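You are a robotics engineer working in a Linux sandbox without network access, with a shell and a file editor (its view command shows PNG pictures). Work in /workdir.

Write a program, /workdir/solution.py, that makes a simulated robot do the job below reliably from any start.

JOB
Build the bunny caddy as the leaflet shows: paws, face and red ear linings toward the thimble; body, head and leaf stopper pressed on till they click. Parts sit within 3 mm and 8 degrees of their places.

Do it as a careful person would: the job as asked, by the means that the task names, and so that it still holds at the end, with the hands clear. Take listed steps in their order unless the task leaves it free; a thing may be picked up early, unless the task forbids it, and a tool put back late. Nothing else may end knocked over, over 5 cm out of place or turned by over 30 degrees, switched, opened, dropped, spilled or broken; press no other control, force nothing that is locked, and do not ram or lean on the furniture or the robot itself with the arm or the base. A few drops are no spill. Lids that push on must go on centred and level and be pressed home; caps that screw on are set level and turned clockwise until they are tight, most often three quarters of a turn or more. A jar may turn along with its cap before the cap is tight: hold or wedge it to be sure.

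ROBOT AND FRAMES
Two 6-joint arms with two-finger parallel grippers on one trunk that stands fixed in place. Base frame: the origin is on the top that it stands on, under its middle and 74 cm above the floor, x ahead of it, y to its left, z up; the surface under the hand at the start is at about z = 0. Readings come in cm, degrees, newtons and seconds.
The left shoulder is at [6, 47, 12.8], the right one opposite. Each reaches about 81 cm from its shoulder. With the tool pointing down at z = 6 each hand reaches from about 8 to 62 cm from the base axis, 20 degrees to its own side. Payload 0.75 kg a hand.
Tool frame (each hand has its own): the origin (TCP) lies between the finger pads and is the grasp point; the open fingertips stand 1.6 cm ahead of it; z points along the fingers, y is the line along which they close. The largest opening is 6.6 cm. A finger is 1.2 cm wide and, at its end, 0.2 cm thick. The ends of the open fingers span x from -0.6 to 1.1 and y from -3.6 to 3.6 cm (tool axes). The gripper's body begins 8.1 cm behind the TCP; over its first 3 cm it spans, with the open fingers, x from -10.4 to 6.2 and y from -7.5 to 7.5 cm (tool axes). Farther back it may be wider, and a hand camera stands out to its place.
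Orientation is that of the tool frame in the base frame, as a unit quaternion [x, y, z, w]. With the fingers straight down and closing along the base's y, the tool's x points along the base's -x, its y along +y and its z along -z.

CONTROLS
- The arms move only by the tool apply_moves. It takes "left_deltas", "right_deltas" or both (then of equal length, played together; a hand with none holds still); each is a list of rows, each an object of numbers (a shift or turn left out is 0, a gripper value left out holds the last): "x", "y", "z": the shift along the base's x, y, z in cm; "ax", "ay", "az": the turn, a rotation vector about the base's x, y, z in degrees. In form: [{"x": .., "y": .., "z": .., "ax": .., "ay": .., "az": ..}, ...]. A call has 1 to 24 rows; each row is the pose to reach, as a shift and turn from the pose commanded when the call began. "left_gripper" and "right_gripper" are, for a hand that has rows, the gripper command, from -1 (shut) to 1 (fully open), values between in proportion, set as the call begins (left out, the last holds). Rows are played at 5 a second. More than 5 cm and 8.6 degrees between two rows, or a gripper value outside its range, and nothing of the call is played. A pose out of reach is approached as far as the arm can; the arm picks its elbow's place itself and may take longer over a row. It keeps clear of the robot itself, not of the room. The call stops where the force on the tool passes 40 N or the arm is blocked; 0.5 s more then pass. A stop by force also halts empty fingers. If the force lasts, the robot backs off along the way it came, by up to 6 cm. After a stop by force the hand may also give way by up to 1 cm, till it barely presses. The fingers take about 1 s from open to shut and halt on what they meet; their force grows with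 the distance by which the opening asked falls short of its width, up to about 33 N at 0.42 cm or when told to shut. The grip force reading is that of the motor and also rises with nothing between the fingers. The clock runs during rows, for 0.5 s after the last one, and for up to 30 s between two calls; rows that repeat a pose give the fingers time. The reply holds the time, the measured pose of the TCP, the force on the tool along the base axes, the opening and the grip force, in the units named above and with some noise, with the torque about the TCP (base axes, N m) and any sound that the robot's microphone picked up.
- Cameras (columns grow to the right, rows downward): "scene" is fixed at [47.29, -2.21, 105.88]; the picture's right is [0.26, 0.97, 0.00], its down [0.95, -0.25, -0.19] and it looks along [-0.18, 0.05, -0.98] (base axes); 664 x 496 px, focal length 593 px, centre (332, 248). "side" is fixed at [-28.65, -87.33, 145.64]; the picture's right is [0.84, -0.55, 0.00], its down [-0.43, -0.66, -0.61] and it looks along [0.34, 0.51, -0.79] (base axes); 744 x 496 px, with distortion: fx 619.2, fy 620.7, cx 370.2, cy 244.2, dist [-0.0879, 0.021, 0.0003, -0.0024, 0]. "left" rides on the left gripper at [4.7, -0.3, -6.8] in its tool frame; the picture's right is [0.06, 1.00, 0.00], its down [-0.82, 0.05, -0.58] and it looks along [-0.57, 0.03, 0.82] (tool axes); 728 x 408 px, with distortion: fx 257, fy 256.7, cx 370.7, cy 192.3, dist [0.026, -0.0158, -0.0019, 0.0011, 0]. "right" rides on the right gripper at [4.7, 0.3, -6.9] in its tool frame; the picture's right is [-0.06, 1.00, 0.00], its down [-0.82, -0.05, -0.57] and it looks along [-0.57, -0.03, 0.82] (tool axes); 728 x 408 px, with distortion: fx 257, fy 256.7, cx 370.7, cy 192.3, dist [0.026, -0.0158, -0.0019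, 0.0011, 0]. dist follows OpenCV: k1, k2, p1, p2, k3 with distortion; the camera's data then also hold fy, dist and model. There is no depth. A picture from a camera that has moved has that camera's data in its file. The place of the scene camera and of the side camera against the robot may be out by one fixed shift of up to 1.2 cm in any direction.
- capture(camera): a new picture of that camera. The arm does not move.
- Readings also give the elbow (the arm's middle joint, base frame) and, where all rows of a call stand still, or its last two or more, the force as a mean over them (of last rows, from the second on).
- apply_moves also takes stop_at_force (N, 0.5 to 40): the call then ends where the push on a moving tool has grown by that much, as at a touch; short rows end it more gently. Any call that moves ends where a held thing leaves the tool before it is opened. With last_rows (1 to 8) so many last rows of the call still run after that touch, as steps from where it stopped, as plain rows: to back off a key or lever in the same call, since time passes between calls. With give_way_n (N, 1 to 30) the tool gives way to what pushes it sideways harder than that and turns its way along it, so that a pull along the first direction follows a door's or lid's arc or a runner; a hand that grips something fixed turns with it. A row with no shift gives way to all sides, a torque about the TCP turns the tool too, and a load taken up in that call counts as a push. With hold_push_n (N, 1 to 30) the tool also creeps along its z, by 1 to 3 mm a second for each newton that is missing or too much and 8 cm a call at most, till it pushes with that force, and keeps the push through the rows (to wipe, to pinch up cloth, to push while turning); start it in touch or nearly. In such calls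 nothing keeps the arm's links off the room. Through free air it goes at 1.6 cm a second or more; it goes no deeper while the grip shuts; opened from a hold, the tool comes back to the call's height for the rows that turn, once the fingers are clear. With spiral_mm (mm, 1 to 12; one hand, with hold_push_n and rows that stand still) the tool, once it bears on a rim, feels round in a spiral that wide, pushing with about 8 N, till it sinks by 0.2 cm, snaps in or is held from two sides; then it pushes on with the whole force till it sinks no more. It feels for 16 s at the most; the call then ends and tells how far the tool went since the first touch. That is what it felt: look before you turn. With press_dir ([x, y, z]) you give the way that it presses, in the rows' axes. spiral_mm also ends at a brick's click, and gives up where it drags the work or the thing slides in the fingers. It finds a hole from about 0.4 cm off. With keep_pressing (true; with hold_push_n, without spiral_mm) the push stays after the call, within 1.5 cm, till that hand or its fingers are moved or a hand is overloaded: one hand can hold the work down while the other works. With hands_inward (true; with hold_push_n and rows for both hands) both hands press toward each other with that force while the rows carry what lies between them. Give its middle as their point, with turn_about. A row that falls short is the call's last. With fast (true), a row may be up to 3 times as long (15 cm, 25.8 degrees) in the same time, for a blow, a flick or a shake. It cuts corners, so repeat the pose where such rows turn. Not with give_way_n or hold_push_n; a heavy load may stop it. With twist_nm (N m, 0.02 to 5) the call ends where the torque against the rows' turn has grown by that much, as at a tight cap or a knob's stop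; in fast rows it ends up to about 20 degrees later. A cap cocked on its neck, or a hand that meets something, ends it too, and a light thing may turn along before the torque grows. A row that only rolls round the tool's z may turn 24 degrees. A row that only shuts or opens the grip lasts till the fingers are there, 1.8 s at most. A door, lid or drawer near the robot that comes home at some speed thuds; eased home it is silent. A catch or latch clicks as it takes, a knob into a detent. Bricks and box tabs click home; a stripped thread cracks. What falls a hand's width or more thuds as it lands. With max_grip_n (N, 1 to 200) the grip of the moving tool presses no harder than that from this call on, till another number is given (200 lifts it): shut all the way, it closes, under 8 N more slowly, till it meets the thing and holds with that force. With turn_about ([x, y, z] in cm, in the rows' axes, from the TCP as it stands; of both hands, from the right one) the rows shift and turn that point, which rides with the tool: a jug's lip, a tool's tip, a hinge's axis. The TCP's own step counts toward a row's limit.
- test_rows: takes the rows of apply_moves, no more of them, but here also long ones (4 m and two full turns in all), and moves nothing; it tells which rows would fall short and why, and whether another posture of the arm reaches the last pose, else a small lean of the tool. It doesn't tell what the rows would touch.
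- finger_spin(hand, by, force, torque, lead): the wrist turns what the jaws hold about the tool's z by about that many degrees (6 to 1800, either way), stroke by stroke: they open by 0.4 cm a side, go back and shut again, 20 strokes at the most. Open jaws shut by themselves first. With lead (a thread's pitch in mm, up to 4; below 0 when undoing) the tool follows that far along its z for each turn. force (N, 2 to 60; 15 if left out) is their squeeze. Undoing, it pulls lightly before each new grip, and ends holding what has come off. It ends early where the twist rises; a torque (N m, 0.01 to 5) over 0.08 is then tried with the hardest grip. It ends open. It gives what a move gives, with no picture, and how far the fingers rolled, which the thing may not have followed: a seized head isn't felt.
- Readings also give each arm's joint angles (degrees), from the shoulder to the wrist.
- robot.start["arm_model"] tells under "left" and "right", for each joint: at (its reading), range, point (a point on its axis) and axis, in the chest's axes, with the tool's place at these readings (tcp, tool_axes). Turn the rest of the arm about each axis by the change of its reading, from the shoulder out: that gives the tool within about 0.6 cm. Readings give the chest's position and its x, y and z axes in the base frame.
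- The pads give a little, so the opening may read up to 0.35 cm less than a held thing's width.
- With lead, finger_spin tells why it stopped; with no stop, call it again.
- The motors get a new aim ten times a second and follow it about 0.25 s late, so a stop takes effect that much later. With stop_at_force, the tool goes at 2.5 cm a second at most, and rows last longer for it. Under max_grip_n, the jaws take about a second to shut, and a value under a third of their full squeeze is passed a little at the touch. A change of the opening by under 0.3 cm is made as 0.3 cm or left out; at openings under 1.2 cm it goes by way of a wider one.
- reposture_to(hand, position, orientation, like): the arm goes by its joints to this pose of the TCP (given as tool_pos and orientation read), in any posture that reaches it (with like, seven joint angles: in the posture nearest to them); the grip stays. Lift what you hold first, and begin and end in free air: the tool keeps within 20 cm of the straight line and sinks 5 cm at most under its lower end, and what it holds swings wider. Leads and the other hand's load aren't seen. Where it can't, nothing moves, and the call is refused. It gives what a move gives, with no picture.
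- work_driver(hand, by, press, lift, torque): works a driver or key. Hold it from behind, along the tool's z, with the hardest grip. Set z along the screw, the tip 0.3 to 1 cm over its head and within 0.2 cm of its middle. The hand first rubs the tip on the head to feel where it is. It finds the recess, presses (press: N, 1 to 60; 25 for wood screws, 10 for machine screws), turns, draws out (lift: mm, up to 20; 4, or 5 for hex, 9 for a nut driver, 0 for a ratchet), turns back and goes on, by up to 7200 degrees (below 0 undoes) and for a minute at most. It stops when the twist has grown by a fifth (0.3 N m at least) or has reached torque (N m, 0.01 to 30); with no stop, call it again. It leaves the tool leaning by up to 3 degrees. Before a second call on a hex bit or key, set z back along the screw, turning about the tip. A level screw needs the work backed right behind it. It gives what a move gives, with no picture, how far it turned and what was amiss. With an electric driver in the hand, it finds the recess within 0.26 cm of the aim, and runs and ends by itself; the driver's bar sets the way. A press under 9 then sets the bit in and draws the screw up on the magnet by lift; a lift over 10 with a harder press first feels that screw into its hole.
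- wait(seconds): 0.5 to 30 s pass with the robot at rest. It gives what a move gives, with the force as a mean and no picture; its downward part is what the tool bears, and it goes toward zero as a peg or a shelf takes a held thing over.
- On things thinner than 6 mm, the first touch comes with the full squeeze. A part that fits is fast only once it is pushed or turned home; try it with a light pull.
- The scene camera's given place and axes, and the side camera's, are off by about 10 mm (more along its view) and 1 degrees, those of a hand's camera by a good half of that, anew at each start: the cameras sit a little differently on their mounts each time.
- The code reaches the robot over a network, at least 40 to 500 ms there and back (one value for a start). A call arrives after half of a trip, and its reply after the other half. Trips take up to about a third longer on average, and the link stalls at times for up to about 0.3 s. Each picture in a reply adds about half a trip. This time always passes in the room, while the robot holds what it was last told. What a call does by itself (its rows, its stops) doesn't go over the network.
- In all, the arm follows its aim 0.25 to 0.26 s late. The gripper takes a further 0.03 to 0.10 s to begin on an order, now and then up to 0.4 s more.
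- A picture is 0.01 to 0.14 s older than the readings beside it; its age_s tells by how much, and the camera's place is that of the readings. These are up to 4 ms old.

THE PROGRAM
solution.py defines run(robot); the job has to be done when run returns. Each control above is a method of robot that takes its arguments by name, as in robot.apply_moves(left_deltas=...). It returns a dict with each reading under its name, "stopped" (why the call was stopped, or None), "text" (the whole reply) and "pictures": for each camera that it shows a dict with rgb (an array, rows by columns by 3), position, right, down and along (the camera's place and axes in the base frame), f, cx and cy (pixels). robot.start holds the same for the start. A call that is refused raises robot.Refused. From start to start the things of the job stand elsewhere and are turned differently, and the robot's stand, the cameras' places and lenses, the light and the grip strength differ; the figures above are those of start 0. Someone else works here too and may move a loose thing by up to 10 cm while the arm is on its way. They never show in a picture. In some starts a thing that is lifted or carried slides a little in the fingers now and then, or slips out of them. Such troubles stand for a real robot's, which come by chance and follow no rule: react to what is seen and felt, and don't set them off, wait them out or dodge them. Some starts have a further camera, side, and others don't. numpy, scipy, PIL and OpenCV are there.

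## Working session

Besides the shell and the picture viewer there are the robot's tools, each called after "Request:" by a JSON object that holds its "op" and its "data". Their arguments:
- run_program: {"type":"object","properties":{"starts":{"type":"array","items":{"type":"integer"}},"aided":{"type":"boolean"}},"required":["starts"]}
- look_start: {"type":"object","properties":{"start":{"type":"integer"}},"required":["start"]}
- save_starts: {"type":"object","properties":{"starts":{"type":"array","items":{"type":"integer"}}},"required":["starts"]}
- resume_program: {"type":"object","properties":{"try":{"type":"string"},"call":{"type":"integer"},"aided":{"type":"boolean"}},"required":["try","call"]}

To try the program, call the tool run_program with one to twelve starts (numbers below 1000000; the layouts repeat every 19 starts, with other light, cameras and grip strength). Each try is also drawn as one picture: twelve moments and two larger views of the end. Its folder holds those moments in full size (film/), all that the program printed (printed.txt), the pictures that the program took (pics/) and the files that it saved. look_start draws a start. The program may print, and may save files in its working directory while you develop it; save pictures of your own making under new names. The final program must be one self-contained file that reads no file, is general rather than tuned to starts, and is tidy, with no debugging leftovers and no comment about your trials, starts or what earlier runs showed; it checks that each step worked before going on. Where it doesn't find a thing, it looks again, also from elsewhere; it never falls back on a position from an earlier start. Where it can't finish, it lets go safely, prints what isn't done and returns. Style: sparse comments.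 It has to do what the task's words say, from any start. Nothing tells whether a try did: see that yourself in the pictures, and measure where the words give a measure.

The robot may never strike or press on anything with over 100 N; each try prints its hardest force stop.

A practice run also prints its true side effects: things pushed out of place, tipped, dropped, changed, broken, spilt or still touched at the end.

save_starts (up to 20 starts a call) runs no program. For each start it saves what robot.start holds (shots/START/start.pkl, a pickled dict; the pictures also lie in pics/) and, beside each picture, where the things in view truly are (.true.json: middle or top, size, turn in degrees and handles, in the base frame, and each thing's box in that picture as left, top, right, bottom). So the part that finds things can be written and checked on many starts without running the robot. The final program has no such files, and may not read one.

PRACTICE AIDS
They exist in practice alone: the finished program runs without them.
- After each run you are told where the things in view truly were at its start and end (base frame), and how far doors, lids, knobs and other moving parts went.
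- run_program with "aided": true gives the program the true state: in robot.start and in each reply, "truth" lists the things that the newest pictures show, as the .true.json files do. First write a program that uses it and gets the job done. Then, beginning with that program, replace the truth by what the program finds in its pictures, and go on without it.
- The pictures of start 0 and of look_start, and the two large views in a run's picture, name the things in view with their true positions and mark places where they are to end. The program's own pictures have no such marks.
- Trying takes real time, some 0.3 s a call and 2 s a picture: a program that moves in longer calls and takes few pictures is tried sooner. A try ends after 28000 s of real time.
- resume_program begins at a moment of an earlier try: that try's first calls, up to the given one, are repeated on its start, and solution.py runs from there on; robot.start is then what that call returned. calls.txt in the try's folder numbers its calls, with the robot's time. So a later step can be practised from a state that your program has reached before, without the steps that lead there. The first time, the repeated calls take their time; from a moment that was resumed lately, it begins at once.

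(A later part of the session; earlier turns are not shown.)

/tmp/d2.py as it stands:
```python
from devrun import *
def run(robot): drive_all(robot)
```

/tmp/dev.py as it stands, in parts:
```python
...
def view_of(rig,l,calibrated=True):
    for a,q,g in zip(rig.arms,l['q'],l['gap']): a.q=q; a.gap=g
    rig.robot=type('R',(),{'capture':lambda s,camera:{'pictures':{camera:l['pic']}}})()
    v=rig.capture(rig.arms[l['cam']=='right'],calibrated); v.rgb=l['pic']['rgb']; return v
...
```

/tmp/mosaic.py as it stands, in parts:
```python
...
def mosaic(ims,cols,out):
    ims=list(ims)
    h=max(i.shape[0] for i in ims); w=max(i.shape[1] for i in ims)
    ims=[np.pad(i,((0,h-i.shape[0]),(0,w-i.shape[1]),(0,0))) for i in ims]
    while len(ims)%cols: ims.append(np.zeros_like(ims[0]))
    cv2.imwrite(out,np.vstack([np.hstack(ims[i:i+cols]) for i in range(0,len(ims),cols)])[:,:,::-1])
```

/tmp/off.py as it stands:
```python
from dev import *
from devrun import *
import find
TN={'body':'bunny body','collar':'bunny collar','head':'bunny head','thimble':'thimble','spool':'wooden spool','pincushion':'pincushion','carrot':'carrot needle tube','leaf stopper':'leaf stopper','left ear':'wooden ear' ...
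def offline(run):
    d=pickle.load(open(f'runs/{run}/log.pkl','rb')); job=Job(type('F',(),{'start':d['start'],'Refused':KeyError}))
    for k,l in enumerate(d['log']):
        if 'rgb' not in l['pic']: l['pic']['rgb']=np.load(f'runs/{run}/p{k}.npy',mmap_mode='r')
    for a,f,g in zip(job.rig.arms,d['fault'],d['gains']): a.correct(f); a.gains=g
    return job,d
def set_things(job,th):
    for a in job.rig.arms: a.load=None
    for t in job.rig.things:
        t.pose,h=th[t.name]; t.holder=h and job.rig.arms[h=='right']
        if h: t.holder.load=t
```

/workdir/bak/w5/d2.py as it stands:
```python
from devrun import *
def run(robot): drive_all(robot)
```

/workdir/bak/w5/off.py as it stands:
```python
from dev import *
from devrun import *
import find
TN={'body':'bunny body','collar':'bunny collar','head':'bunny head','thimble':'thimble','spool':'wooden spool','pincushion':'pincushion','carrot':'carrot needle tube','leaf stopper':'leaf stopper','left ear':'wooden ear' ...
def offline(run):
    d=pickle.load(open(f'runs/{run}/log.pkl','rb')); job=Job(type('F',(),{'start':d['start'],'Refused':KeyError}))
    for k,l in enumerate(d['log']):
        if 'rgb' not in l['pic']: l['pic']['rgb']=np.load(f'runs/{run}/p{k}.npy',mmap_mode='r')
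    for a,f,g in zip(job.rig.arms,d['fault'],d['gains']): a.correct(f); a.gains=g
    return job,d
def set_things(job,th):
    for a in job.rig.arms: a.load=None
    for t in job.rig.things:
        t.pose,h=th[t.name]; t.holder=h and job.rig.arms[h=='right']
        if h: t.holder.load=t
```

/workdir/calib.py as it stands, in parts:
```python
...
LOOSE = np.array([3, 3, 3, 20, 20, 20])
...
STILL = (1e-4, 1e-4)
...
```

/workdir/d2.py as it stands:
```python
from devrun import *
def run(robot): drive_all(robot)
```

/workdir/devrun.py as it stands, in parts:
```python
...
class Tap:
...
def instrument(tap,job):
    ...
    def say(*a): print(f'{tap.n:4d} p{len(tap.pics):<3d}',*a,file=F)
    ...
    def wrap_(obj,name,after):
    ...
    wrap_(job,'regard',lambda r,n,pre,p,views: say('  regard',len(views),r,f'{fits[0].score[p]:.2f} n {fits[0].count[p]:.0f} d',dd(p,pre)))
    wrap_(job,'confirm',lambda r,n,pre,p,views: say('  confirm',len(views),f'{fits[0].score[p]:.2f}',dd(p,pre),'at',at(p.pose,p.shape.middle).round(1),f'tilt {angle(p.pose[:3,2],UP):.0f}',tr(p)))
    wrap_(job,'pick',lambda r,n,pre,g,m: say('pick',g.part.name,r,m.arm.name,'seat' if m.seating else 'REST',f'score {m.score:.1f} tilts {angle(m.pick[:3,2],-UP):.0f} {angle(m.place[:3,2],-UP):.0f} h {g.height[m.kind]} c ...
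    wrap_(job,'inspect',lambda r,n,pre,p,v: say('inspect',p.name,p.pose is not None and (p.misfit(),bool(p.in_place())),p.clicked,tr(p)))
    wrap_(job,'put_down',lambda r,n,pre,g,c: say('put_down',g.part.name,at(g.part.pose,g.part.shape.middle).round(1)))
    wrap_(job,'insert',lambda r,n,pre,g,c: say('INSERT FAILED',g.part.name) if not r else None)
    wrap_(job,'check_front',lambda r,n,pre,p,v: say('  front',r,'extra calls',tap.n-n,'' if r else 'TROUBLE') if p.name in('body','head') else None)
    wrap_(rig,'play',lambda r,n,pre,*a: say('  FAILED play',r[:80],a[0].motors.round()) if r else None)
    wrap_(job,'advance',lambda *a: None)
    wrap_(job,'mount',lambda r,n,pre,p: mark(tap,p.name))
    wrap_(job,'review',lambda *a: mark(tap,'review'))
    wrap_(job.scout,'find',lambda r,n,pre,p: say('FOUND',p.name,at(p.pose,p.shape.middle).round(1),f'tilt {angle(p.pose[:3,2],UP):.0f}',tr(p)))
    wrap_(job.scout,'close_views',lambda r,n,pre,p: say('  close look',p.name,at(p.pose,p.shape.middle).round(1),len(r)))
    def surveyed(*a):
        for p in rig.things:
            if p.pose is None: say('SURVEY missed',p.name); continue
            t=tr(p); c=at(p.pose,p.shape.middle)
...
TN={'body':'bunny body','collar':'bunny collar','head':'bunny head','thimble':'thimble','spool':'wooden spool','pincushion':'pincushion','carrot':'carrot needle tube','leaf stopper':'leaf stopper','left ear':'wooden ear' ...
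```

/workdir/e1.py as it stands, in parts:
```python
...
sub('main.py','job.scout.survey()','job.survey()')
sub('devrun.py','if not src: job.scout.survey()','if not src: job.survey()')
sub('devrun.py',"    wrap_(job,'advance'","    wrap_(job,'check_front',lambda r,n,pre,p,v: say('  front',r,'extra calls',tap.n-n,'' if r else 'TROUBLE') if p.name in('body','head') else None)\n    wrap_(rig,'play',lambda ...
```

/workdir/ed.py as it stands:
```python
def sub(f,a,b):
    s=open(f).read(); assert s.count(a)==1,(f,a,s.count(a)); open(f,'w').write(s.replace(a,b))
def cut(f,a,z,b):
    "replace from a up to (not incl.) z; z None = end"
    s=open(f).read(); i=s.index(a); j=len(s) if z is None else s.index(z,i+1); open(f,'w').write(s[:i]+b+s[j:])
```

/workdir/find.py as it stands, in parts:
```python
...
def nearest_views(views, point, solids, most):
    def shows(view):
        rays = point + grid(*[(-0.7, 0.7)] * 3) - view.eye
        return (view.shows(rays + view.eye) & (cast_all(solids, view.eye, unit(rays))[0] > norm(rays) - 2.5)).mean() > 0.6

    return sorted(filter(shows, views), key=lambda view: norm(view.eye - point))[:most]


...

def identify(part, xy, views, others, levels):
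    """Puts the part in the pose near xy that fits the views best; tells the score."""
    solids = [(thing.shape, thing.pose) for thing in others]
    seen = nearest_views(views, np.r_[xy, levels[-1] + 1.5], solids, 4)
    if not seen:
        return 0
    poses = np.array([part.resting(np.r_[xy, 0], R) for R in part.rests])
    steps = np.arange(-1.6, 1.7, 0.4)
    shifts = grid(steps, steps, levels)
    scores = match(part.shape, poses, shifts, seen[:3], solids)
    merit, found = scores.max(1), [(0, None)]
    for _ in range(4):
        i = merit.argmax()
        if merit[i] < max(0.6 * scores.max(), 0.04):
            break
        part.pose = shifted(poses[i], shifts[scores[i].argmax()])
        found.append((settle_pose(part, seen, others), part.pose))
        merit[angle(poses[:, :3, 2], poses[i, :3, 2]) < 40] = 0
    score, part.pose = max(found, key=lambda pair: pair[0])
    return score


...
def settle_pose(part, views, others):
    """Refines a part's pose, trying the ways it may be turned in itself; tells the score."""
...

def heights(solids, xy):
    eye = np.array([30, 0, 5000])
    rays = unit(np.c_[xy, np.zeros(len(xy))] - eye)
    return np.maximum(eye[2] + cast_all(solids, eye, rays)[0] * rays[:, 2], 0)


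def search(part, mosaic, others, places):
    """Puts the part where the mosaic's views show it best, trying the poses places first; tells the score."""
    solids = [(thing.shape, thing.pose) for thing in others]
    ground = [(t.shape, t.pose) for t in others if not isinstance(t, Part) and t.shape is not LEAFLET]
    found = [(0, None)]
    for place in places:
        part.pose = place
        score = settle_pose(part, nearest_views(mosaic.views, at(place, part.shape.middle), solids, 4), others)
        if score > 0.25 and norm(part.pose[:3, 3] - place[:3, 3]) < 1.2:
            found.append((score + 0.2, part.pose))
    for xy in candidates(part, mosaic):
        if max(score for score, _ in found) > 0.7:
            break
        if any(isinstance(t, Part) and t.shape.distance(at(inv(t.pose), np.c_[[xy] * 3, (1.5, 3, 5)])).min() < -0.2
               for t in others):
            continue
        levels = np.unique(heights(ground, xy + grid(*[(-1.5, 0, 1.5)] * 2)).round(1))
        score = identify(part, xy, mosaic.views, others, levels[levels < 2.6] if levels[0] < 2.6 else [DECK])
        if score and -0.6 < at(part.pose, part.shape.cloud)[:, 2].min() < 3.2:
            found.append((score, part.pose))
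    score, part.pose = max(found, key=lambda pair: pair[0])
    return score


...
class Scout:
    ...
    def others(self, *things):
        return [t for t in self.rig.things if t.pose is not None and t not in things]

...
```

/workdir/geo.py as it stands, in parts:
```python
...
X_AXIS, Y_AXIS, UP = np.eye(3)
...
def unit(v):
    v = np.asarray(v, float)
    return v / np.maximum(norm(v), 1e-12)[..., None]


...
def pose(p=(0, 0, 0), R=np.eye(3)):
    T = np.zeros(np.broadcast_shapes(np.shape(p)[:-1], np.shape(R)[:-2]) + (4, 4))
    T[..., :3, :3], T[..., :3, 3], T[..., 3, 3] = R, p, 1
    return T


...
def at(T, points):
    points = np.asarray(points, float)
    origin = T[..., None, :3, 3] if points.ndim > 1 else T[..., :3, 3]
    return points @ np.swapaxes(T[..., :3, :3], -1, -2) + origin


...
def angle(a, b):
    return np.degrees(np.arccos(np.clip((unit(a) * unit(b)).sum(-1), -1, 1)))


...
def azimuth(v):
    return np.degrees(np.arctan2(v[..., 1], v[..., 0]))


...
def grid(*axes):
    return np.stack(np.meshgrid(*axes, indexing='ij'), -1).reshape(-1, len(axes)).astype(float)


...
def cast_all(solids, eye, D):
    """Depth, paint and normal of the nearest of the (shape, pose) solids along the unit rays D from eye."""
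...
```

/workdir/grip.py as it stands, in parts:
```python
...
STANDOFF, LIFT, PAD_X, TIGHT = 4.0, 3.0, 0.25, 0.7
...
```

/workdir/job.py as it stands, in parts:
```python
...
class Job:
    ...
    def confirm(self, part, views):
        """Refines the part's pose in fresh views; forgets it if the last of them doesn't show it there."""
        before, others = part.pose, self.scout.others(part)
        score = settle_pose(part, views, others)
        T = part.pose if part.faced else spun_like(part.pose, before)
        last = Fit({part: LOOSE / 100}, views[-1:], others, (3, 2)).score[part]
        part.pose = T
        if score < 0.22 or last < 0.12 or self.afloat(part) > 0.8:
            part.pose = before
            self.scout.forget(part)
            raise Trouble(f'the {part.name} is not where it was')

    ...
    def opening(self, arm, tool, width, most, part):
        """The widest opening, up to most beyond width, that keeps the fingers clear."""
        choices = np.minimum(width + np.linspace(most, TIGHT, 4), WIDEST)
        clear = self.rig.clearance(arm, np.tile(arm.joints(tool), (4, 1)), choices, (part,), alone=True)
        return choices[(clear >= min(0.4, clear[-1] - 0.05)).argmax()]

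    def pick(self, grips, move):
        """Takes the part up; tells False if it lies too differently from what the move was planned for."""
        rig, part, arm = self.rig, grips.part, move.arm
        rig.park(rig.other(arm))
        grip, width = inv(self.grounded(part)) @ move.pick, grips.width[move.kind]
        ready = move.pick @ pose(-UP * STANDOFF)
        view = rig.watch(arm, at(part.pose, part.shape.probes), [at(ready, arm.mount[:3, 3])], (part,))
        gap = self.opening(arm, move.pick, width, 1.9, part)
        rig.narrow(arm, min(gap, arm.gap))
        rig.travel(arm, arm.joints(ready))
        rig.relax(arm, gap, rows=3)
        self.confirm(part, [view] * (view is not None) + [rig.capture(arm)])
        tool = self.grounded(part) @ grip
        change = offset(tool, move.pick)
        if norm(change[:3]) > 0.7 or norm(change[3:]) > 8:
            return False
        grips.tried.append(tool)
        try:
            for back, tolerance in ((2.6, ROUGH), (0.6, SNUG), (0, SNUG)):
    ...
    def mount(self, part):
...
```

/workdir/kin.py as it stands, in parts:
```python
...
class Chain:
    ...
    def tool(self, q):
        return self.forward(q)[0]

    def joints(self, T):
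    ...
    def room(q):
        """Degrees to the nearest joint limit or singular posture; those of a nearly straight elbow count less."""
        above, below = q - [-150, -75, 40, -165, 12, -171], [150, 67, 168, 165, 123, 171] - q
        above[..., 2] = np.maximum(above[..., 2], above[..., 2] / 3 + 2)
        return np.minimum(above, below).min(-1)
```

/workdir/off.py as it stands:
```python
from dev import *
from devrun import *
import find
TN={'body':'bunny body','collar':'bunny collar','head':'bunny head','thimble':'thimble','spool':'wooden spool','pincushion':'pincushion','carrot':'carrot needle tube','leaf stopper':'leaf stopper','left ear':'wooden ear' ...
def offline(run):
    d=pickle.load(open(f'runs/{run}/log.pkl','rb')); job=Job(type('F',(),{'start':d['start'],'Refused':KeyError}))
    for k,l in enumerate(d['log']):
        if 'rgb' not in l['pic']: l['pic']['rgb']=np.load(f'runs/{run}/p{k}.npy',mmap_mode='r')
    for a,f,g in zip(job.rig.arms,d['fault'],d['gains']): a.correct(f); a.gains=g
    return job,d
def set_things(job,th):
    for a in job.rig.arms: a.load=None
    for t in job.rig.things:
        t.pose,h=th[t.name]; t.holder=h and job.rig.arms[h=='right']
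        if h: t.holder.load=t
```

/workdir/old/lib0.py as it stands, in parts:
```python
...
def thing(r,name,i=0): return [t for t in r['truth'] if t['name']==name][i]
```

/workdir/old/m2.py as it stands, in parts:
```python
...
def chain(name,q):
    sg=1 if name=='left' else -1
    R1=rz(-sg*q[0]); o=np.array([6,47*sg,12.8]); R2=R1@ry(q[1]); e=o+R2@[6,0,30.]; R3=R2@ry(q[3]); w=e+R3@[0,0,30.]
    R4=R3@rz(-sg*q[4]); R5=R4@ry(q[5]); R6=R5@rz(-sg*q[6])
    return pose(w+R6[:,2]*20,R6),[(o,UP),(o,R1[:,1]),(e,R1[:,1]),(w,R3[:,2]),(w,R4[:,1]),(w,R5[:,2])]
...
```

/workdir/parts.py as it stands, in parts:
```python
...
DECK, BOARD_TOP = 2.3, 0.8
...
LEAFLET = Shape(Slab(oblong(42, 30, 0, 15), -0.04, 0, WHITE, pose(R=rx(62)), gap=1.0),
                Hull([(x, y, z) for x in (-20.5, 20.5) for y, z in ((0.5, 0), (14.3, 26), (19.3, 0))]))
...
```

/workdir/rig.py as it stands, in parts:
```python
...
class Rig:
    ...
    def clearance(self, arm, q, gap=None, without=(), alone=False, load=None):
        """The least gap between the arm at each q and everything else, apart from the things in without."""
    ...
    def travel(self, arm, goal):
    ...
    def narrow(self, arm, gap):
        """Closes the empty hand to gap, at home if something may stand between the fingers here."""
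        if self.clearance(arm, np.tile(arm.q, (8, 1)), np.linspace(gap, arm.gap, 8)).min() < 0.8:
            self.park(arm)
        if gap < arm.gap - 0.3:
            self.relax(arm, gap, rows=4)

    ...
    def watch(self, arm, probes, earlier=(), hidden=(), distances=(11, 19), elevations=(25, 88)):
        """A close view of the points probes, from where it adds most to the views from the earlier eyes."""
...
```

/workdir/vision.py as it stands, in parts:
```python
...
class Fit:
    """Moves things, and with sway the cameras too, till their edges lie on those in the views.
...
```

View /workdir/view/a.png

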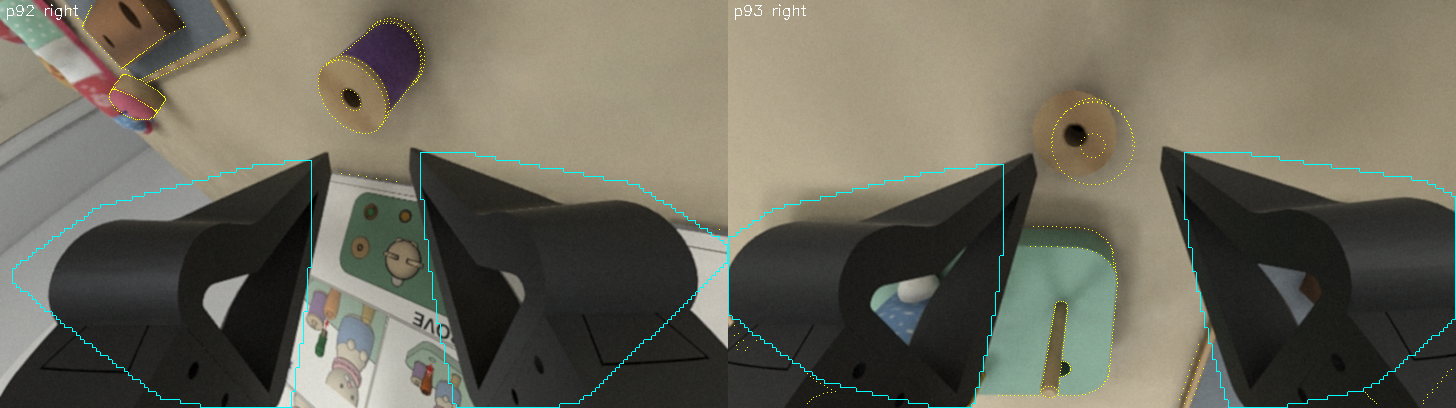

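```bash
cd /workdir && grep -v " servo" runs/020_start36/dev.txt | cut -c1-200 | sed -n '/\[collar\]/,/\[head\]/p' | head -24; grep -v " servo" runs/020_start36/dev.txt | cut -c1-200 | sed -n '/\[carrot\]/,$p' | head -12;  cat t27.py; cat t19.out | tail -2
```

```text
 255 p53  [collar] t 677 cpu 67
 264 p55    confirm 2 0.41 [  0.22   3.48   2.36  54.46 -81.76 120.03] at [41.3 16.1  2.5] tilt 130 ([42.3, 15.7, 2.2], -16.0, 131)
 264 p55  pick head False left seat score -2.4 tilts 35 35 h 2.2 cost 0.16 w 5.2 gap 6.6
 272 p57    confirm 2 0.37 [ -1.     0.38  -0.43 -19.09 -56.68  -9.71] at [41.4 16.1  2.3] tilt 117 ([42.3, 15.7, 2.2], -16.0, 131)
 272 p57  pick head False left REST score -2.0 tilts 23 50 h 2.2 cost 0.16 w 5.2 gap 6.6
 278 p59    confirm 2 0.61 [ 0.4  -0.28  0.4  12.31  8.45 -8.12] at [41.3 16.1  2.4] tilt 130 ([42.3, 15.7, 2.2], -16.0, 131)
 278 p59  pick head False left REST score -2.0 tilts 39 39 h 2.2 cost 0.16 w 5.2 gap 6.6
 285 p61    confirm 2 0.90 [0.06 0.02 0.02 0.88 3.33 1.9 ] at [41.3 16.1  2.4] tilt 130 ([42.3, 15.7, 2.2], -16.0, 131)
 292 p61  pick head True left REST score -2.2 tilts 30 50 h 2.2 cost 0.16 w 5.2 gap 4.81
 295 p62    regard 1 True 0.44 n 110 d [-0.01 -0.01  0.01 -0.16  0.11 -0.52]
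 307 p62    sink mouth 0.2 -> 0.02 rot [ 0.7 -0.2 -0.6] h/side/Fz 143/12/2 119/34/3 62/10/3 61/5/3 35/15/3 27/15/3 18/11/2 7/13/3 2/16/7 2/20/10 []
 310 p62  put_down head [18.5  6.4  2.6]
 316 p64    confirm 2 0.70 [ -0.06  -0.1    0.14 -11.41 -50.15  38.27] at [18.9  5.9  2.4] tilt 70 ([19.8, 5.5, 2.5], -28.0, 70)
 316 p64  pick head False left seat score -1.4 tilts 27 35 h 2.2 cost 0.16 w 5.2 gap 6.4
 322 p66    confirm 2 0.75 [ 0.   -0.    0.02  0.61  1.64 -1.08] at [18.9  5.9  2.4] tilt 70 ([19.8, 5.5, 2.5], -28.0, 70)
 331 p66  pick head True left seat score -1.7 tilts 23 48 h 2.2 cost 0.16 w 5.2 gap 4.88
 334 p67    regard 1 True 0.73 n 104 d [ 0.05 -0.01 -0.02 -0.61  0.68  0.07]
 347 p70    measure 3 [0.56 0.69 0.51] n [381 541  99] d [ 0.03 -0.03  0.02 -0.25 -0.65 -1.01] 
 356 p70    sink mouth 1.2 -> 0.56 rot [ 0.8  1.2 -0.7] h/side/Fz 164/19/0 163/10/0 164/10/-2 163/3/-1 129/11/2 108/4/-1 66/7/5 58/4/7 56/5/8 []
 361 p72    measure 2 [0.64 0.62 0.76] n [282 352  58] d [ 0.05  0.05  0.17  1.83 -0.09  0.16] 
 361 p72  inspect head (array([0.08, 0.59, 1.59, 0.29]), True) False ([36.7, 3.4, 12.4], -94.0, 2)
 378 p72    sink mouth 0.15 -> -0.01 rot [-1.  -0.3  0. ] h/side/Fz 84/14/5 51/10/5 50/8/-2 55/10/-2 59/8/1 53/14/2 19/3/4 0/5/5 -0/5/4 -1/5/6 []
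 390 p72    push z/Fz 0/5 -1/6 -1/4 -4/4 -4/1 -4/1 -7/11 -11/8 -13/15 -17/14 -21/21 -63/25 moved [ 0.07  0.02 -0.63] [0.5 0.4 0. ] ['snap']
 394 p74    measure 2 [0.79 0.84 0.58] n [149 126   5] d [ 0.03  0.08 -0.01 -0.64  0.4  -0.3 ] 
 798 p137 [carrot] t 1841 cpu 97
 808 p139   confirm 2 0.16 [  0.52  -0.07  -0.97   5.15 -20.31   4.99] at [ 42.1 -18.8   1.1] tilt 51 ([43.4, -17.7, 1.6], 31.0, 85)
 808 p139 pick leaf stopper False right seat score -2.6 tilts 20 52 h 2.6 cost 0.44 w 1.62 gap 3.45
 816 p141   confirm 2 0.31 [ 0.03 -0.1  -0.02 -2.17  0.52  2.18] at [ 42.1 -18.8   1. ] tilt 53 ([43.4, -17.7, 1.6], 31.0, 85)
 829 p141 pick TROUBLE the fingers do not hold the leaf stopper
 829 p141 advance TROUBLE the fingers do not hold the leaf stopper
 845 p146   close look leaf stopper [ 43.2 -17.6   1.5] 2
 845 p146 FOUND leaf stopper [ 43.2 -17.6   1.6] tilt 84 ([44.0, -17.7, 1.6], 35.0, 85)
 854 p148   confirm 2 0.49 [-0.03  0.02 -0.04 -0.28  0.01  0.95] at [ 43.2 -17.6   1.6] tilt 84 ([44.0, -17.7, 1.6], 35.0, 85)
 864 p148 pick leaf stopper True right seat score -3.5 tilts 42 45 h 2.6 cost 0.54 w 1.62 gap 1.62
 868 p149   regard 1 True 0.33 n 57 d [-0.19 -0.01 -0.1   0.4  -3.94  0.41]
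 879 p152   measure 3 [0.56 0.69 0.64] n [192 298 205] d [ 0.14 -0.08  0.05  1.19  2.06  1.43] 
from off import *
ims=[]
for run,name,ks,k2,r in eval(sys.argv[1]):
    job,d=offline(run); rig=job.rig; set_things(job,d['log'][k2]['things'] if k2 else d['things']); p=[t for t in rig.things if t.name==name][0]
    for k in ks:
        v=view_of(rig,d['log'][k]); so=[(t.shape,t.placed(v.tools)) for t in rig.things if t.pose is not None]
        ims.append(crop(v,so,at(p.placed(v.tools),p.shape.middle),r,330))
mosaic(ims,min(len(ims),5),'view/a.png')
start25 0  body 0.69 colla 0.59 spool 0.65 pincu 0.79 carro 0.80 leaf  0.71 head 0.60([48. 31.  2.] rank 0/10 0.2) thimb 0.50 right 0.64 left  0.62 30s
start46 0  body 0.55 colla 0.44 spool 0.54 pincu 0.68 carro 0.72 leaf  0.62 head 0.82([42. 21.  2.] rank 0/10 1.0) thimb 0.32 right 0.65 left  0.57 33s
```

```bash
cd /workdir && sleep 45; cat t19.out | tail -3; ps aux | grep t19 | head -3; OMP_NUM_THREADS=1 python t27.py "[('020_start36','leaf stopper',[137,138,139,140],141,4),('020_start36','leaf stopper',[146],148,4)]"
```

```text
start46 0  body 0.55 colla 0.44 spool 0.54 pincu 0.68 carro 0.72 leaf  0.62 head 0.82([42. 21.  2.] rank 0/10 1.0) thimb 0.32 right 0.65 left  0.57 33s
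start36 0  body 0.70 colla 0.49 spool 0.62 pincu 0.75 carro 0.78 leaf  0.35(WRONG [ 43. -18.   2.] rank 0/6 0.9) head 0.67(WRONG [42. 16.  2.] rank 0/10 1.1) thimb 0.51 right 0.56 left  0.55 30s
start40 0  body 0.72 colla 0.54 spool 0.64 pincu 0.70 carro 0.80 leaf  0.38 head 0.71([38. 41.  3.] rank 0/10 0.4) thimb 0.54 right 0.63 left  0.36(WRONG [42. 34.  4.] rank 11/12 0.7) 19s
agent     8805  0.0  0.0   4320  2676 ?        S    22:57   0:00 grep t19Traceback (most recent call last):
  File "/workdir/t27.py", line 7, in <module>
    ims.append(crop(v,so,at(p.placed(v.tools),p.shape.middle),r,330))
                         ~~^^^^^^^^^^^^^^^^^^^^^^^^^^^^^^^^^^
  File "/workdir/geo.py", line 77, in at
    origin = T[..., None, :3, 3] if points.ndim > 1 else T[..., :3, 3]
                                                         ~^^^^^^^^^^^^
TypeError: 'NoneType' object is not subscriptable
```

View /workdir/view/a.png

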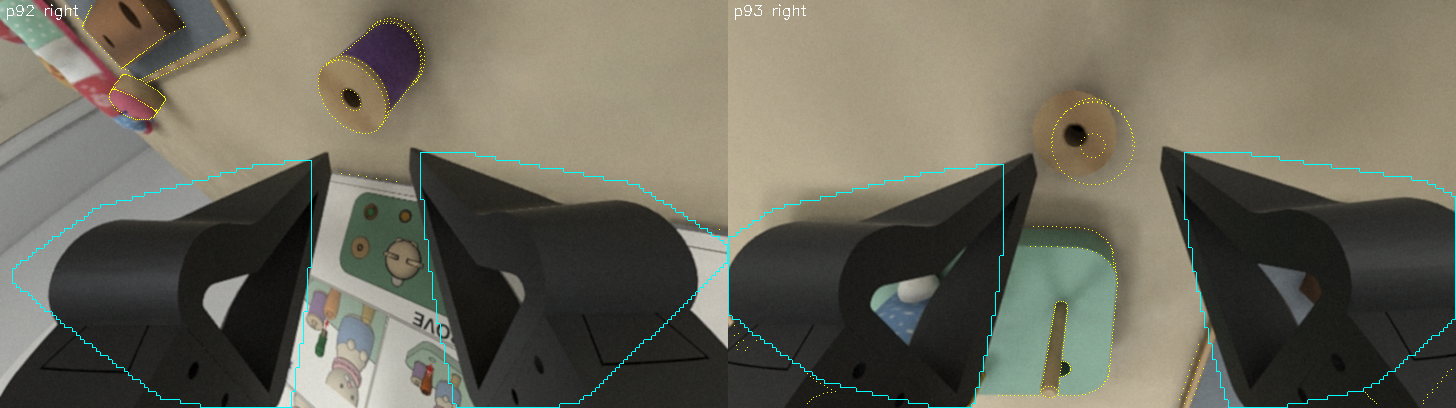

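```bash
cd /workdir && OMP_NUM_THREADS=1 python t27.py "[('020_start36','leaf stopper',[137,138,139,140],140,4),('020_start36','leaf stopper',[146],148,4)]"
```

```text
(no output)
```

View /workdir/view/a.png

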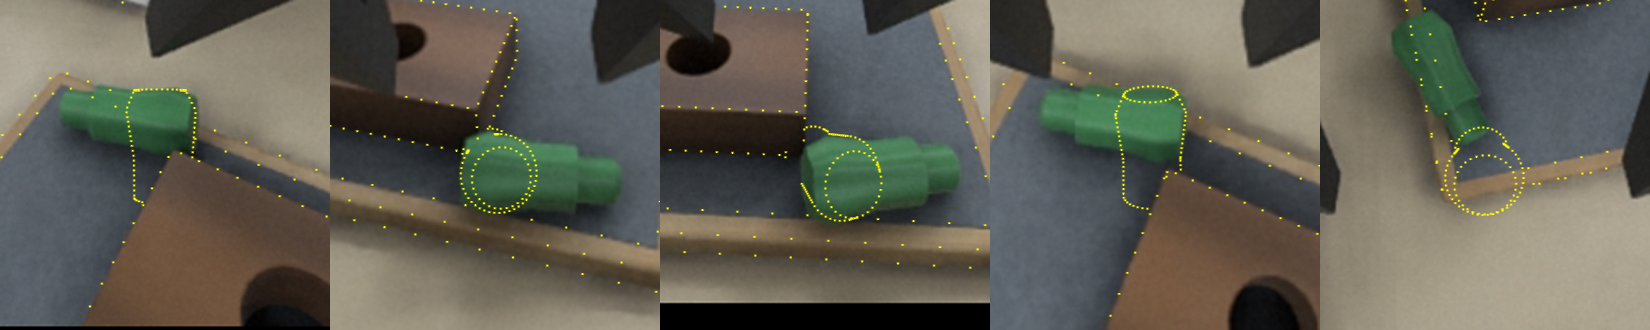

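```bash
cd /workdir && cat > e2.py <<'E'
from ed import *
cut('find.py','def heights(','def search(','')
cut('find.py','def identify(','    poses = np.array([part.resting','''def heights(solids, xy):
    eye = np.array([30, 0, 5000])
    rays = unit(np.c_[xy, np.zeros(len(xy))] - eye)
    return np.maximum(eye[2] + cast_all(solids, eye, rays)[0] * rays[:, 2], 0)


def identify(part, xy, views, others):
    """Puts the part in the resting pose near xy that fits the views best; tells the score."""
    solids = [(thing.shape, thing.pose) for thing in others]
    ground = [(t.shape, t.pose) for t in others if not isinstance(t, Part) and t.shape is not LEAFLET]
    levels = np.unique(heights(ground, xy + grid(*[(-1.5, 0, 1.5)] * 2)).round(1))
    levels = levels[levels < 2.6] if levels[0] < 2.6 else [DECK]
    seen = nearest_views(views, np.r_[xy, levels[-1] + 1.5], solids, 4)
    if not seen:
        return 0
''')
sub('find.py','''        levels = np.unique(heights(ground, xy + grid(*[(-1.5, 0, 1.5)] * 2)).round(1))
        score = identify(part, xy, mosaic.views, others, levels[levels < 2.6] if levels[0] < 2.6 else [DECK])
''','''        score = identify(part, xy, mosaic.views, others)
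''')
sub('find.py','''    ground = [(t.shape, t.pose) for t in others if not isinstance(t, Part) and t.shape is not LEAFLET]
    found = [(0, None)]
''','''    found = [(0, None)]
''')
sub('job.py','''        score = settle_pose(part, views, others)
        T = part.pose if''','''        score, T = settle_pose(part, views, others), part.pose
        if score < 0.45:
            afresh = identify(part, at(T, part.blob)[:2], views, others)
            score, part.pose = (afresh, part.pose) if afresh > score + 0.05 else (score, T)
        T = part.pose if''')
sub('job.py','''        ready = move.pick @ pose(-UP * STANDOFF)
        view = rig.watch(arm, at(part.pose, part.shape.probes), [at(ready, arm.mount[:3, 3])], (part,))
        gap = self.opening(arm, move.pick, width, 1.9, part)
        rig.narrow(arm, min(gap, arm.gap))
        rig.travel(arm, arm.joints(ready))
''','''        view = rig.watch(arm, at(part.pose, part.shape.probes), [at(move.pick, arm.mount[:3, 3] - UP * STANDOFF)], (part,))
        gap = self.opening(arm, move.pick, width, 1.9, part)
        rig.narrow(arm, min(gap, arm.gap))
        rig.travel(arm, self.stand_off(arm, move.pick))
''')
sub('job.py','''    def pick(self''','''    def stand_off(self, arm, tool):
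        """Joints that hold the hand back from tool, as far as it takes to be well clear of things."""
        q = arm.joints(tool @ pose(-UP * (STANDOFF + np.arange(5.0))[:, None]))
        usable = (np.abs(q - q[0]).max(1) < 25) & (arm.chain.room(q) > 2)
        return q[np.where(usable, np.minimum(self.rig.clearance(arm, q), 1.5), -99).argmax()]

    def pick(self''')
sub('devrun.py',"    wrap_(job,'advance'","""    def glided(r,n,pre,arm,knots):
        e=arm.tool()[:3,3]-arm.tool(knots[-1])[:3,3]; c=rig.clearance(arm,arm.q,load=arm.load); c0=rig.clearance(arm,knots[-1],load=arm.load)
        say('  servo glide',e.round(1),f'clear {c:.1f} planned {c0:.1f}')
    wrap_(rig,'glide',glided)
    wrap_(job,'advance'""")
E
python e2.py && cat > t34.py <<'E'
from off import *
import find
for run,name,ps in eval(sys.argv[1]):
    job,d=offline(run); part=[p for p in job.parts if p.name==name][0]
    for p in ps:
        views=[view_of(job.rig,l) for l in d['log'][p-2:p]]; set_things(job,d['log'][p-1]['things']); t0=time.process_time()
        tr=[t for t in d['log'][p-1]['truth'] if t['name']==TN[name]][0]
        try: job.confirm(part,views)
        except Trouble as e: print(run,p,e); continue
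        s=Fit({part:LOOSE/100},views,job.scout.others(part),(3,2),STILL).score[part]
        print(run,p,f'{s:.2f}',at(part.pose,part.shape.middle).round(1),f'tilt {angle(part.pose[:3,2],UP):.0f} yaw {azimuth(part.pose[:3,0]):.0f}',tr['centre'],tr['tilt'],tr['yaw'],f'{time.process_time()-t0:.1f}s')
E
OMP_NUM_THREADS=1 python t34.py "[('020_start36','leaf stopper',[139,141]),('020_start36','head',[55,57,59,61,64]),('020_start16','spool',[94]),('020_start25','head',[57]),('020_start46','body',[36])]"; grep -n confirm runs/019_start17/dev.txt | sed -n 3,10p | cut -c1-170
```

```text
020_start36 139 0.42 [ 42.6 -17.6   1.6] tilt 85 yaw 2 [43.4, -17.7, 1.6] 85 31.0 0.2s
020_start36 141 0.47 [ 42.6 -17.6   1.5] tilt 85 yaw 8 [43.4, -17.7, 1.6] 85 31.0 0.2s
020_start36 55 0.55 [41.6 16.1  2.4] tilt 130 yaw -81 [42.3, 15.7, 2.2] 131 -16.0 0.2s
020_start36 57 0.55 [41.4 16.1  2.3] tilt 117 yaw 30 [42.3, 15.7, 2.2] 131 -16.0 0.1s
020_start36 59 0.60 [41.3 16.1  2.4] tilt 130 yaw 33 [42.3, 15.7, 2.2] 131 -16.0 0.1s
020_start36 61 0.63 [41.5 16.   2.5] tilt 130 yaw -143 [42.3, 15.7, 2.2] 131 -16.0 0.1s
020_start36 64 0.58 [18.9  5.9  2.4] tilt 70 yaw -28 [19.8, 5.5, 2.5] 70 -28.0 0.1s
020_start16 94 the spool is not where it was
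020_start25 57 0.75 [53.9 25.8  2.3] tilt 0 yaw -62 [54.0, 26.1, 2.4] 0 -62.0 0.1s
020_start46 36 0.71 [11.4 17.9  2.2] tilt 101 yaw 76 [12.2, 17.9, 2.1] 101 76.0 1.3s
21: 188 p42    confirm 2 0.49 [-0.    0.04 -0.06  0.02 -0.01  0.  ] at [29.6 33.4  1.2] tilt 0 ([30.5, 33.2, 1.3], -86.0, 0)
29: 240 p50    confirm 2 0.85 [ 0.02  0.07  0.01  5.71 44.79 37.83] at [41.5 16.2  2.3] tilt 130 ([42.3, 15.8, 2.2], -18.0, 131)
34: 263 p57    confirm 2 0.86 [ 0.04 -0.04 -0.02  0.26  3.38  2.78] at [41.4 16.2  2.4] tilt 130 ([42.3, 15.8, 2.2], -18.0, 131)
39: 294 p60    confirm 2 0.67 [  0.22  -0.27   0.12 -30.8  -78.54  45.5 ] at [18.9  5.8  2.4] tilt 69 ([19.7, 5.5, 2.5], -23.0, 70)
41: 301 p62    confirm 2 0.58 [ 0.06  0.06  0.03  2.27  1.22 -1.11] at [18.9  5.8  2.3] tilt 71 ([19.7, 5.5, 2.5], -23.0, 70)
46: 334 p65    confirm 2 0.78 [ 0.02  0.05 -0.06  0.24 -0.5  -0.33] at [18.5  6.3  2.2] tilt 0 ([19.4, 6.2, 2.4], -44.0, 0)
60: 435 p78    confirm 2 0.51 [ 0.03 -0.03 -0.01  0.01  0.03  2.5 ] at [38.4 30.   4.4] tilt 0 ([39.3, 29.8, 4.4], -86.0, 0)
85: 611 p128   confirm 2 0.48 [ 0.06 -0.12 -0.01 -0.04 -0.05 -1.67] at [37.9 36.9  4.4] tilt 0 ([38.7, 36.8, 4.4], -86.0, 0)
```

```bash
cd /workdir && ./b devrun.py d2.py && OMP_NUM_THREADS=1 python -c "import solution; print('ok')"; df -h /workdir | tail -1; du -sh runs
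```

```text
ok
/dev/vda        252G  8.7G   73G  11% /
7.2G	runs
```

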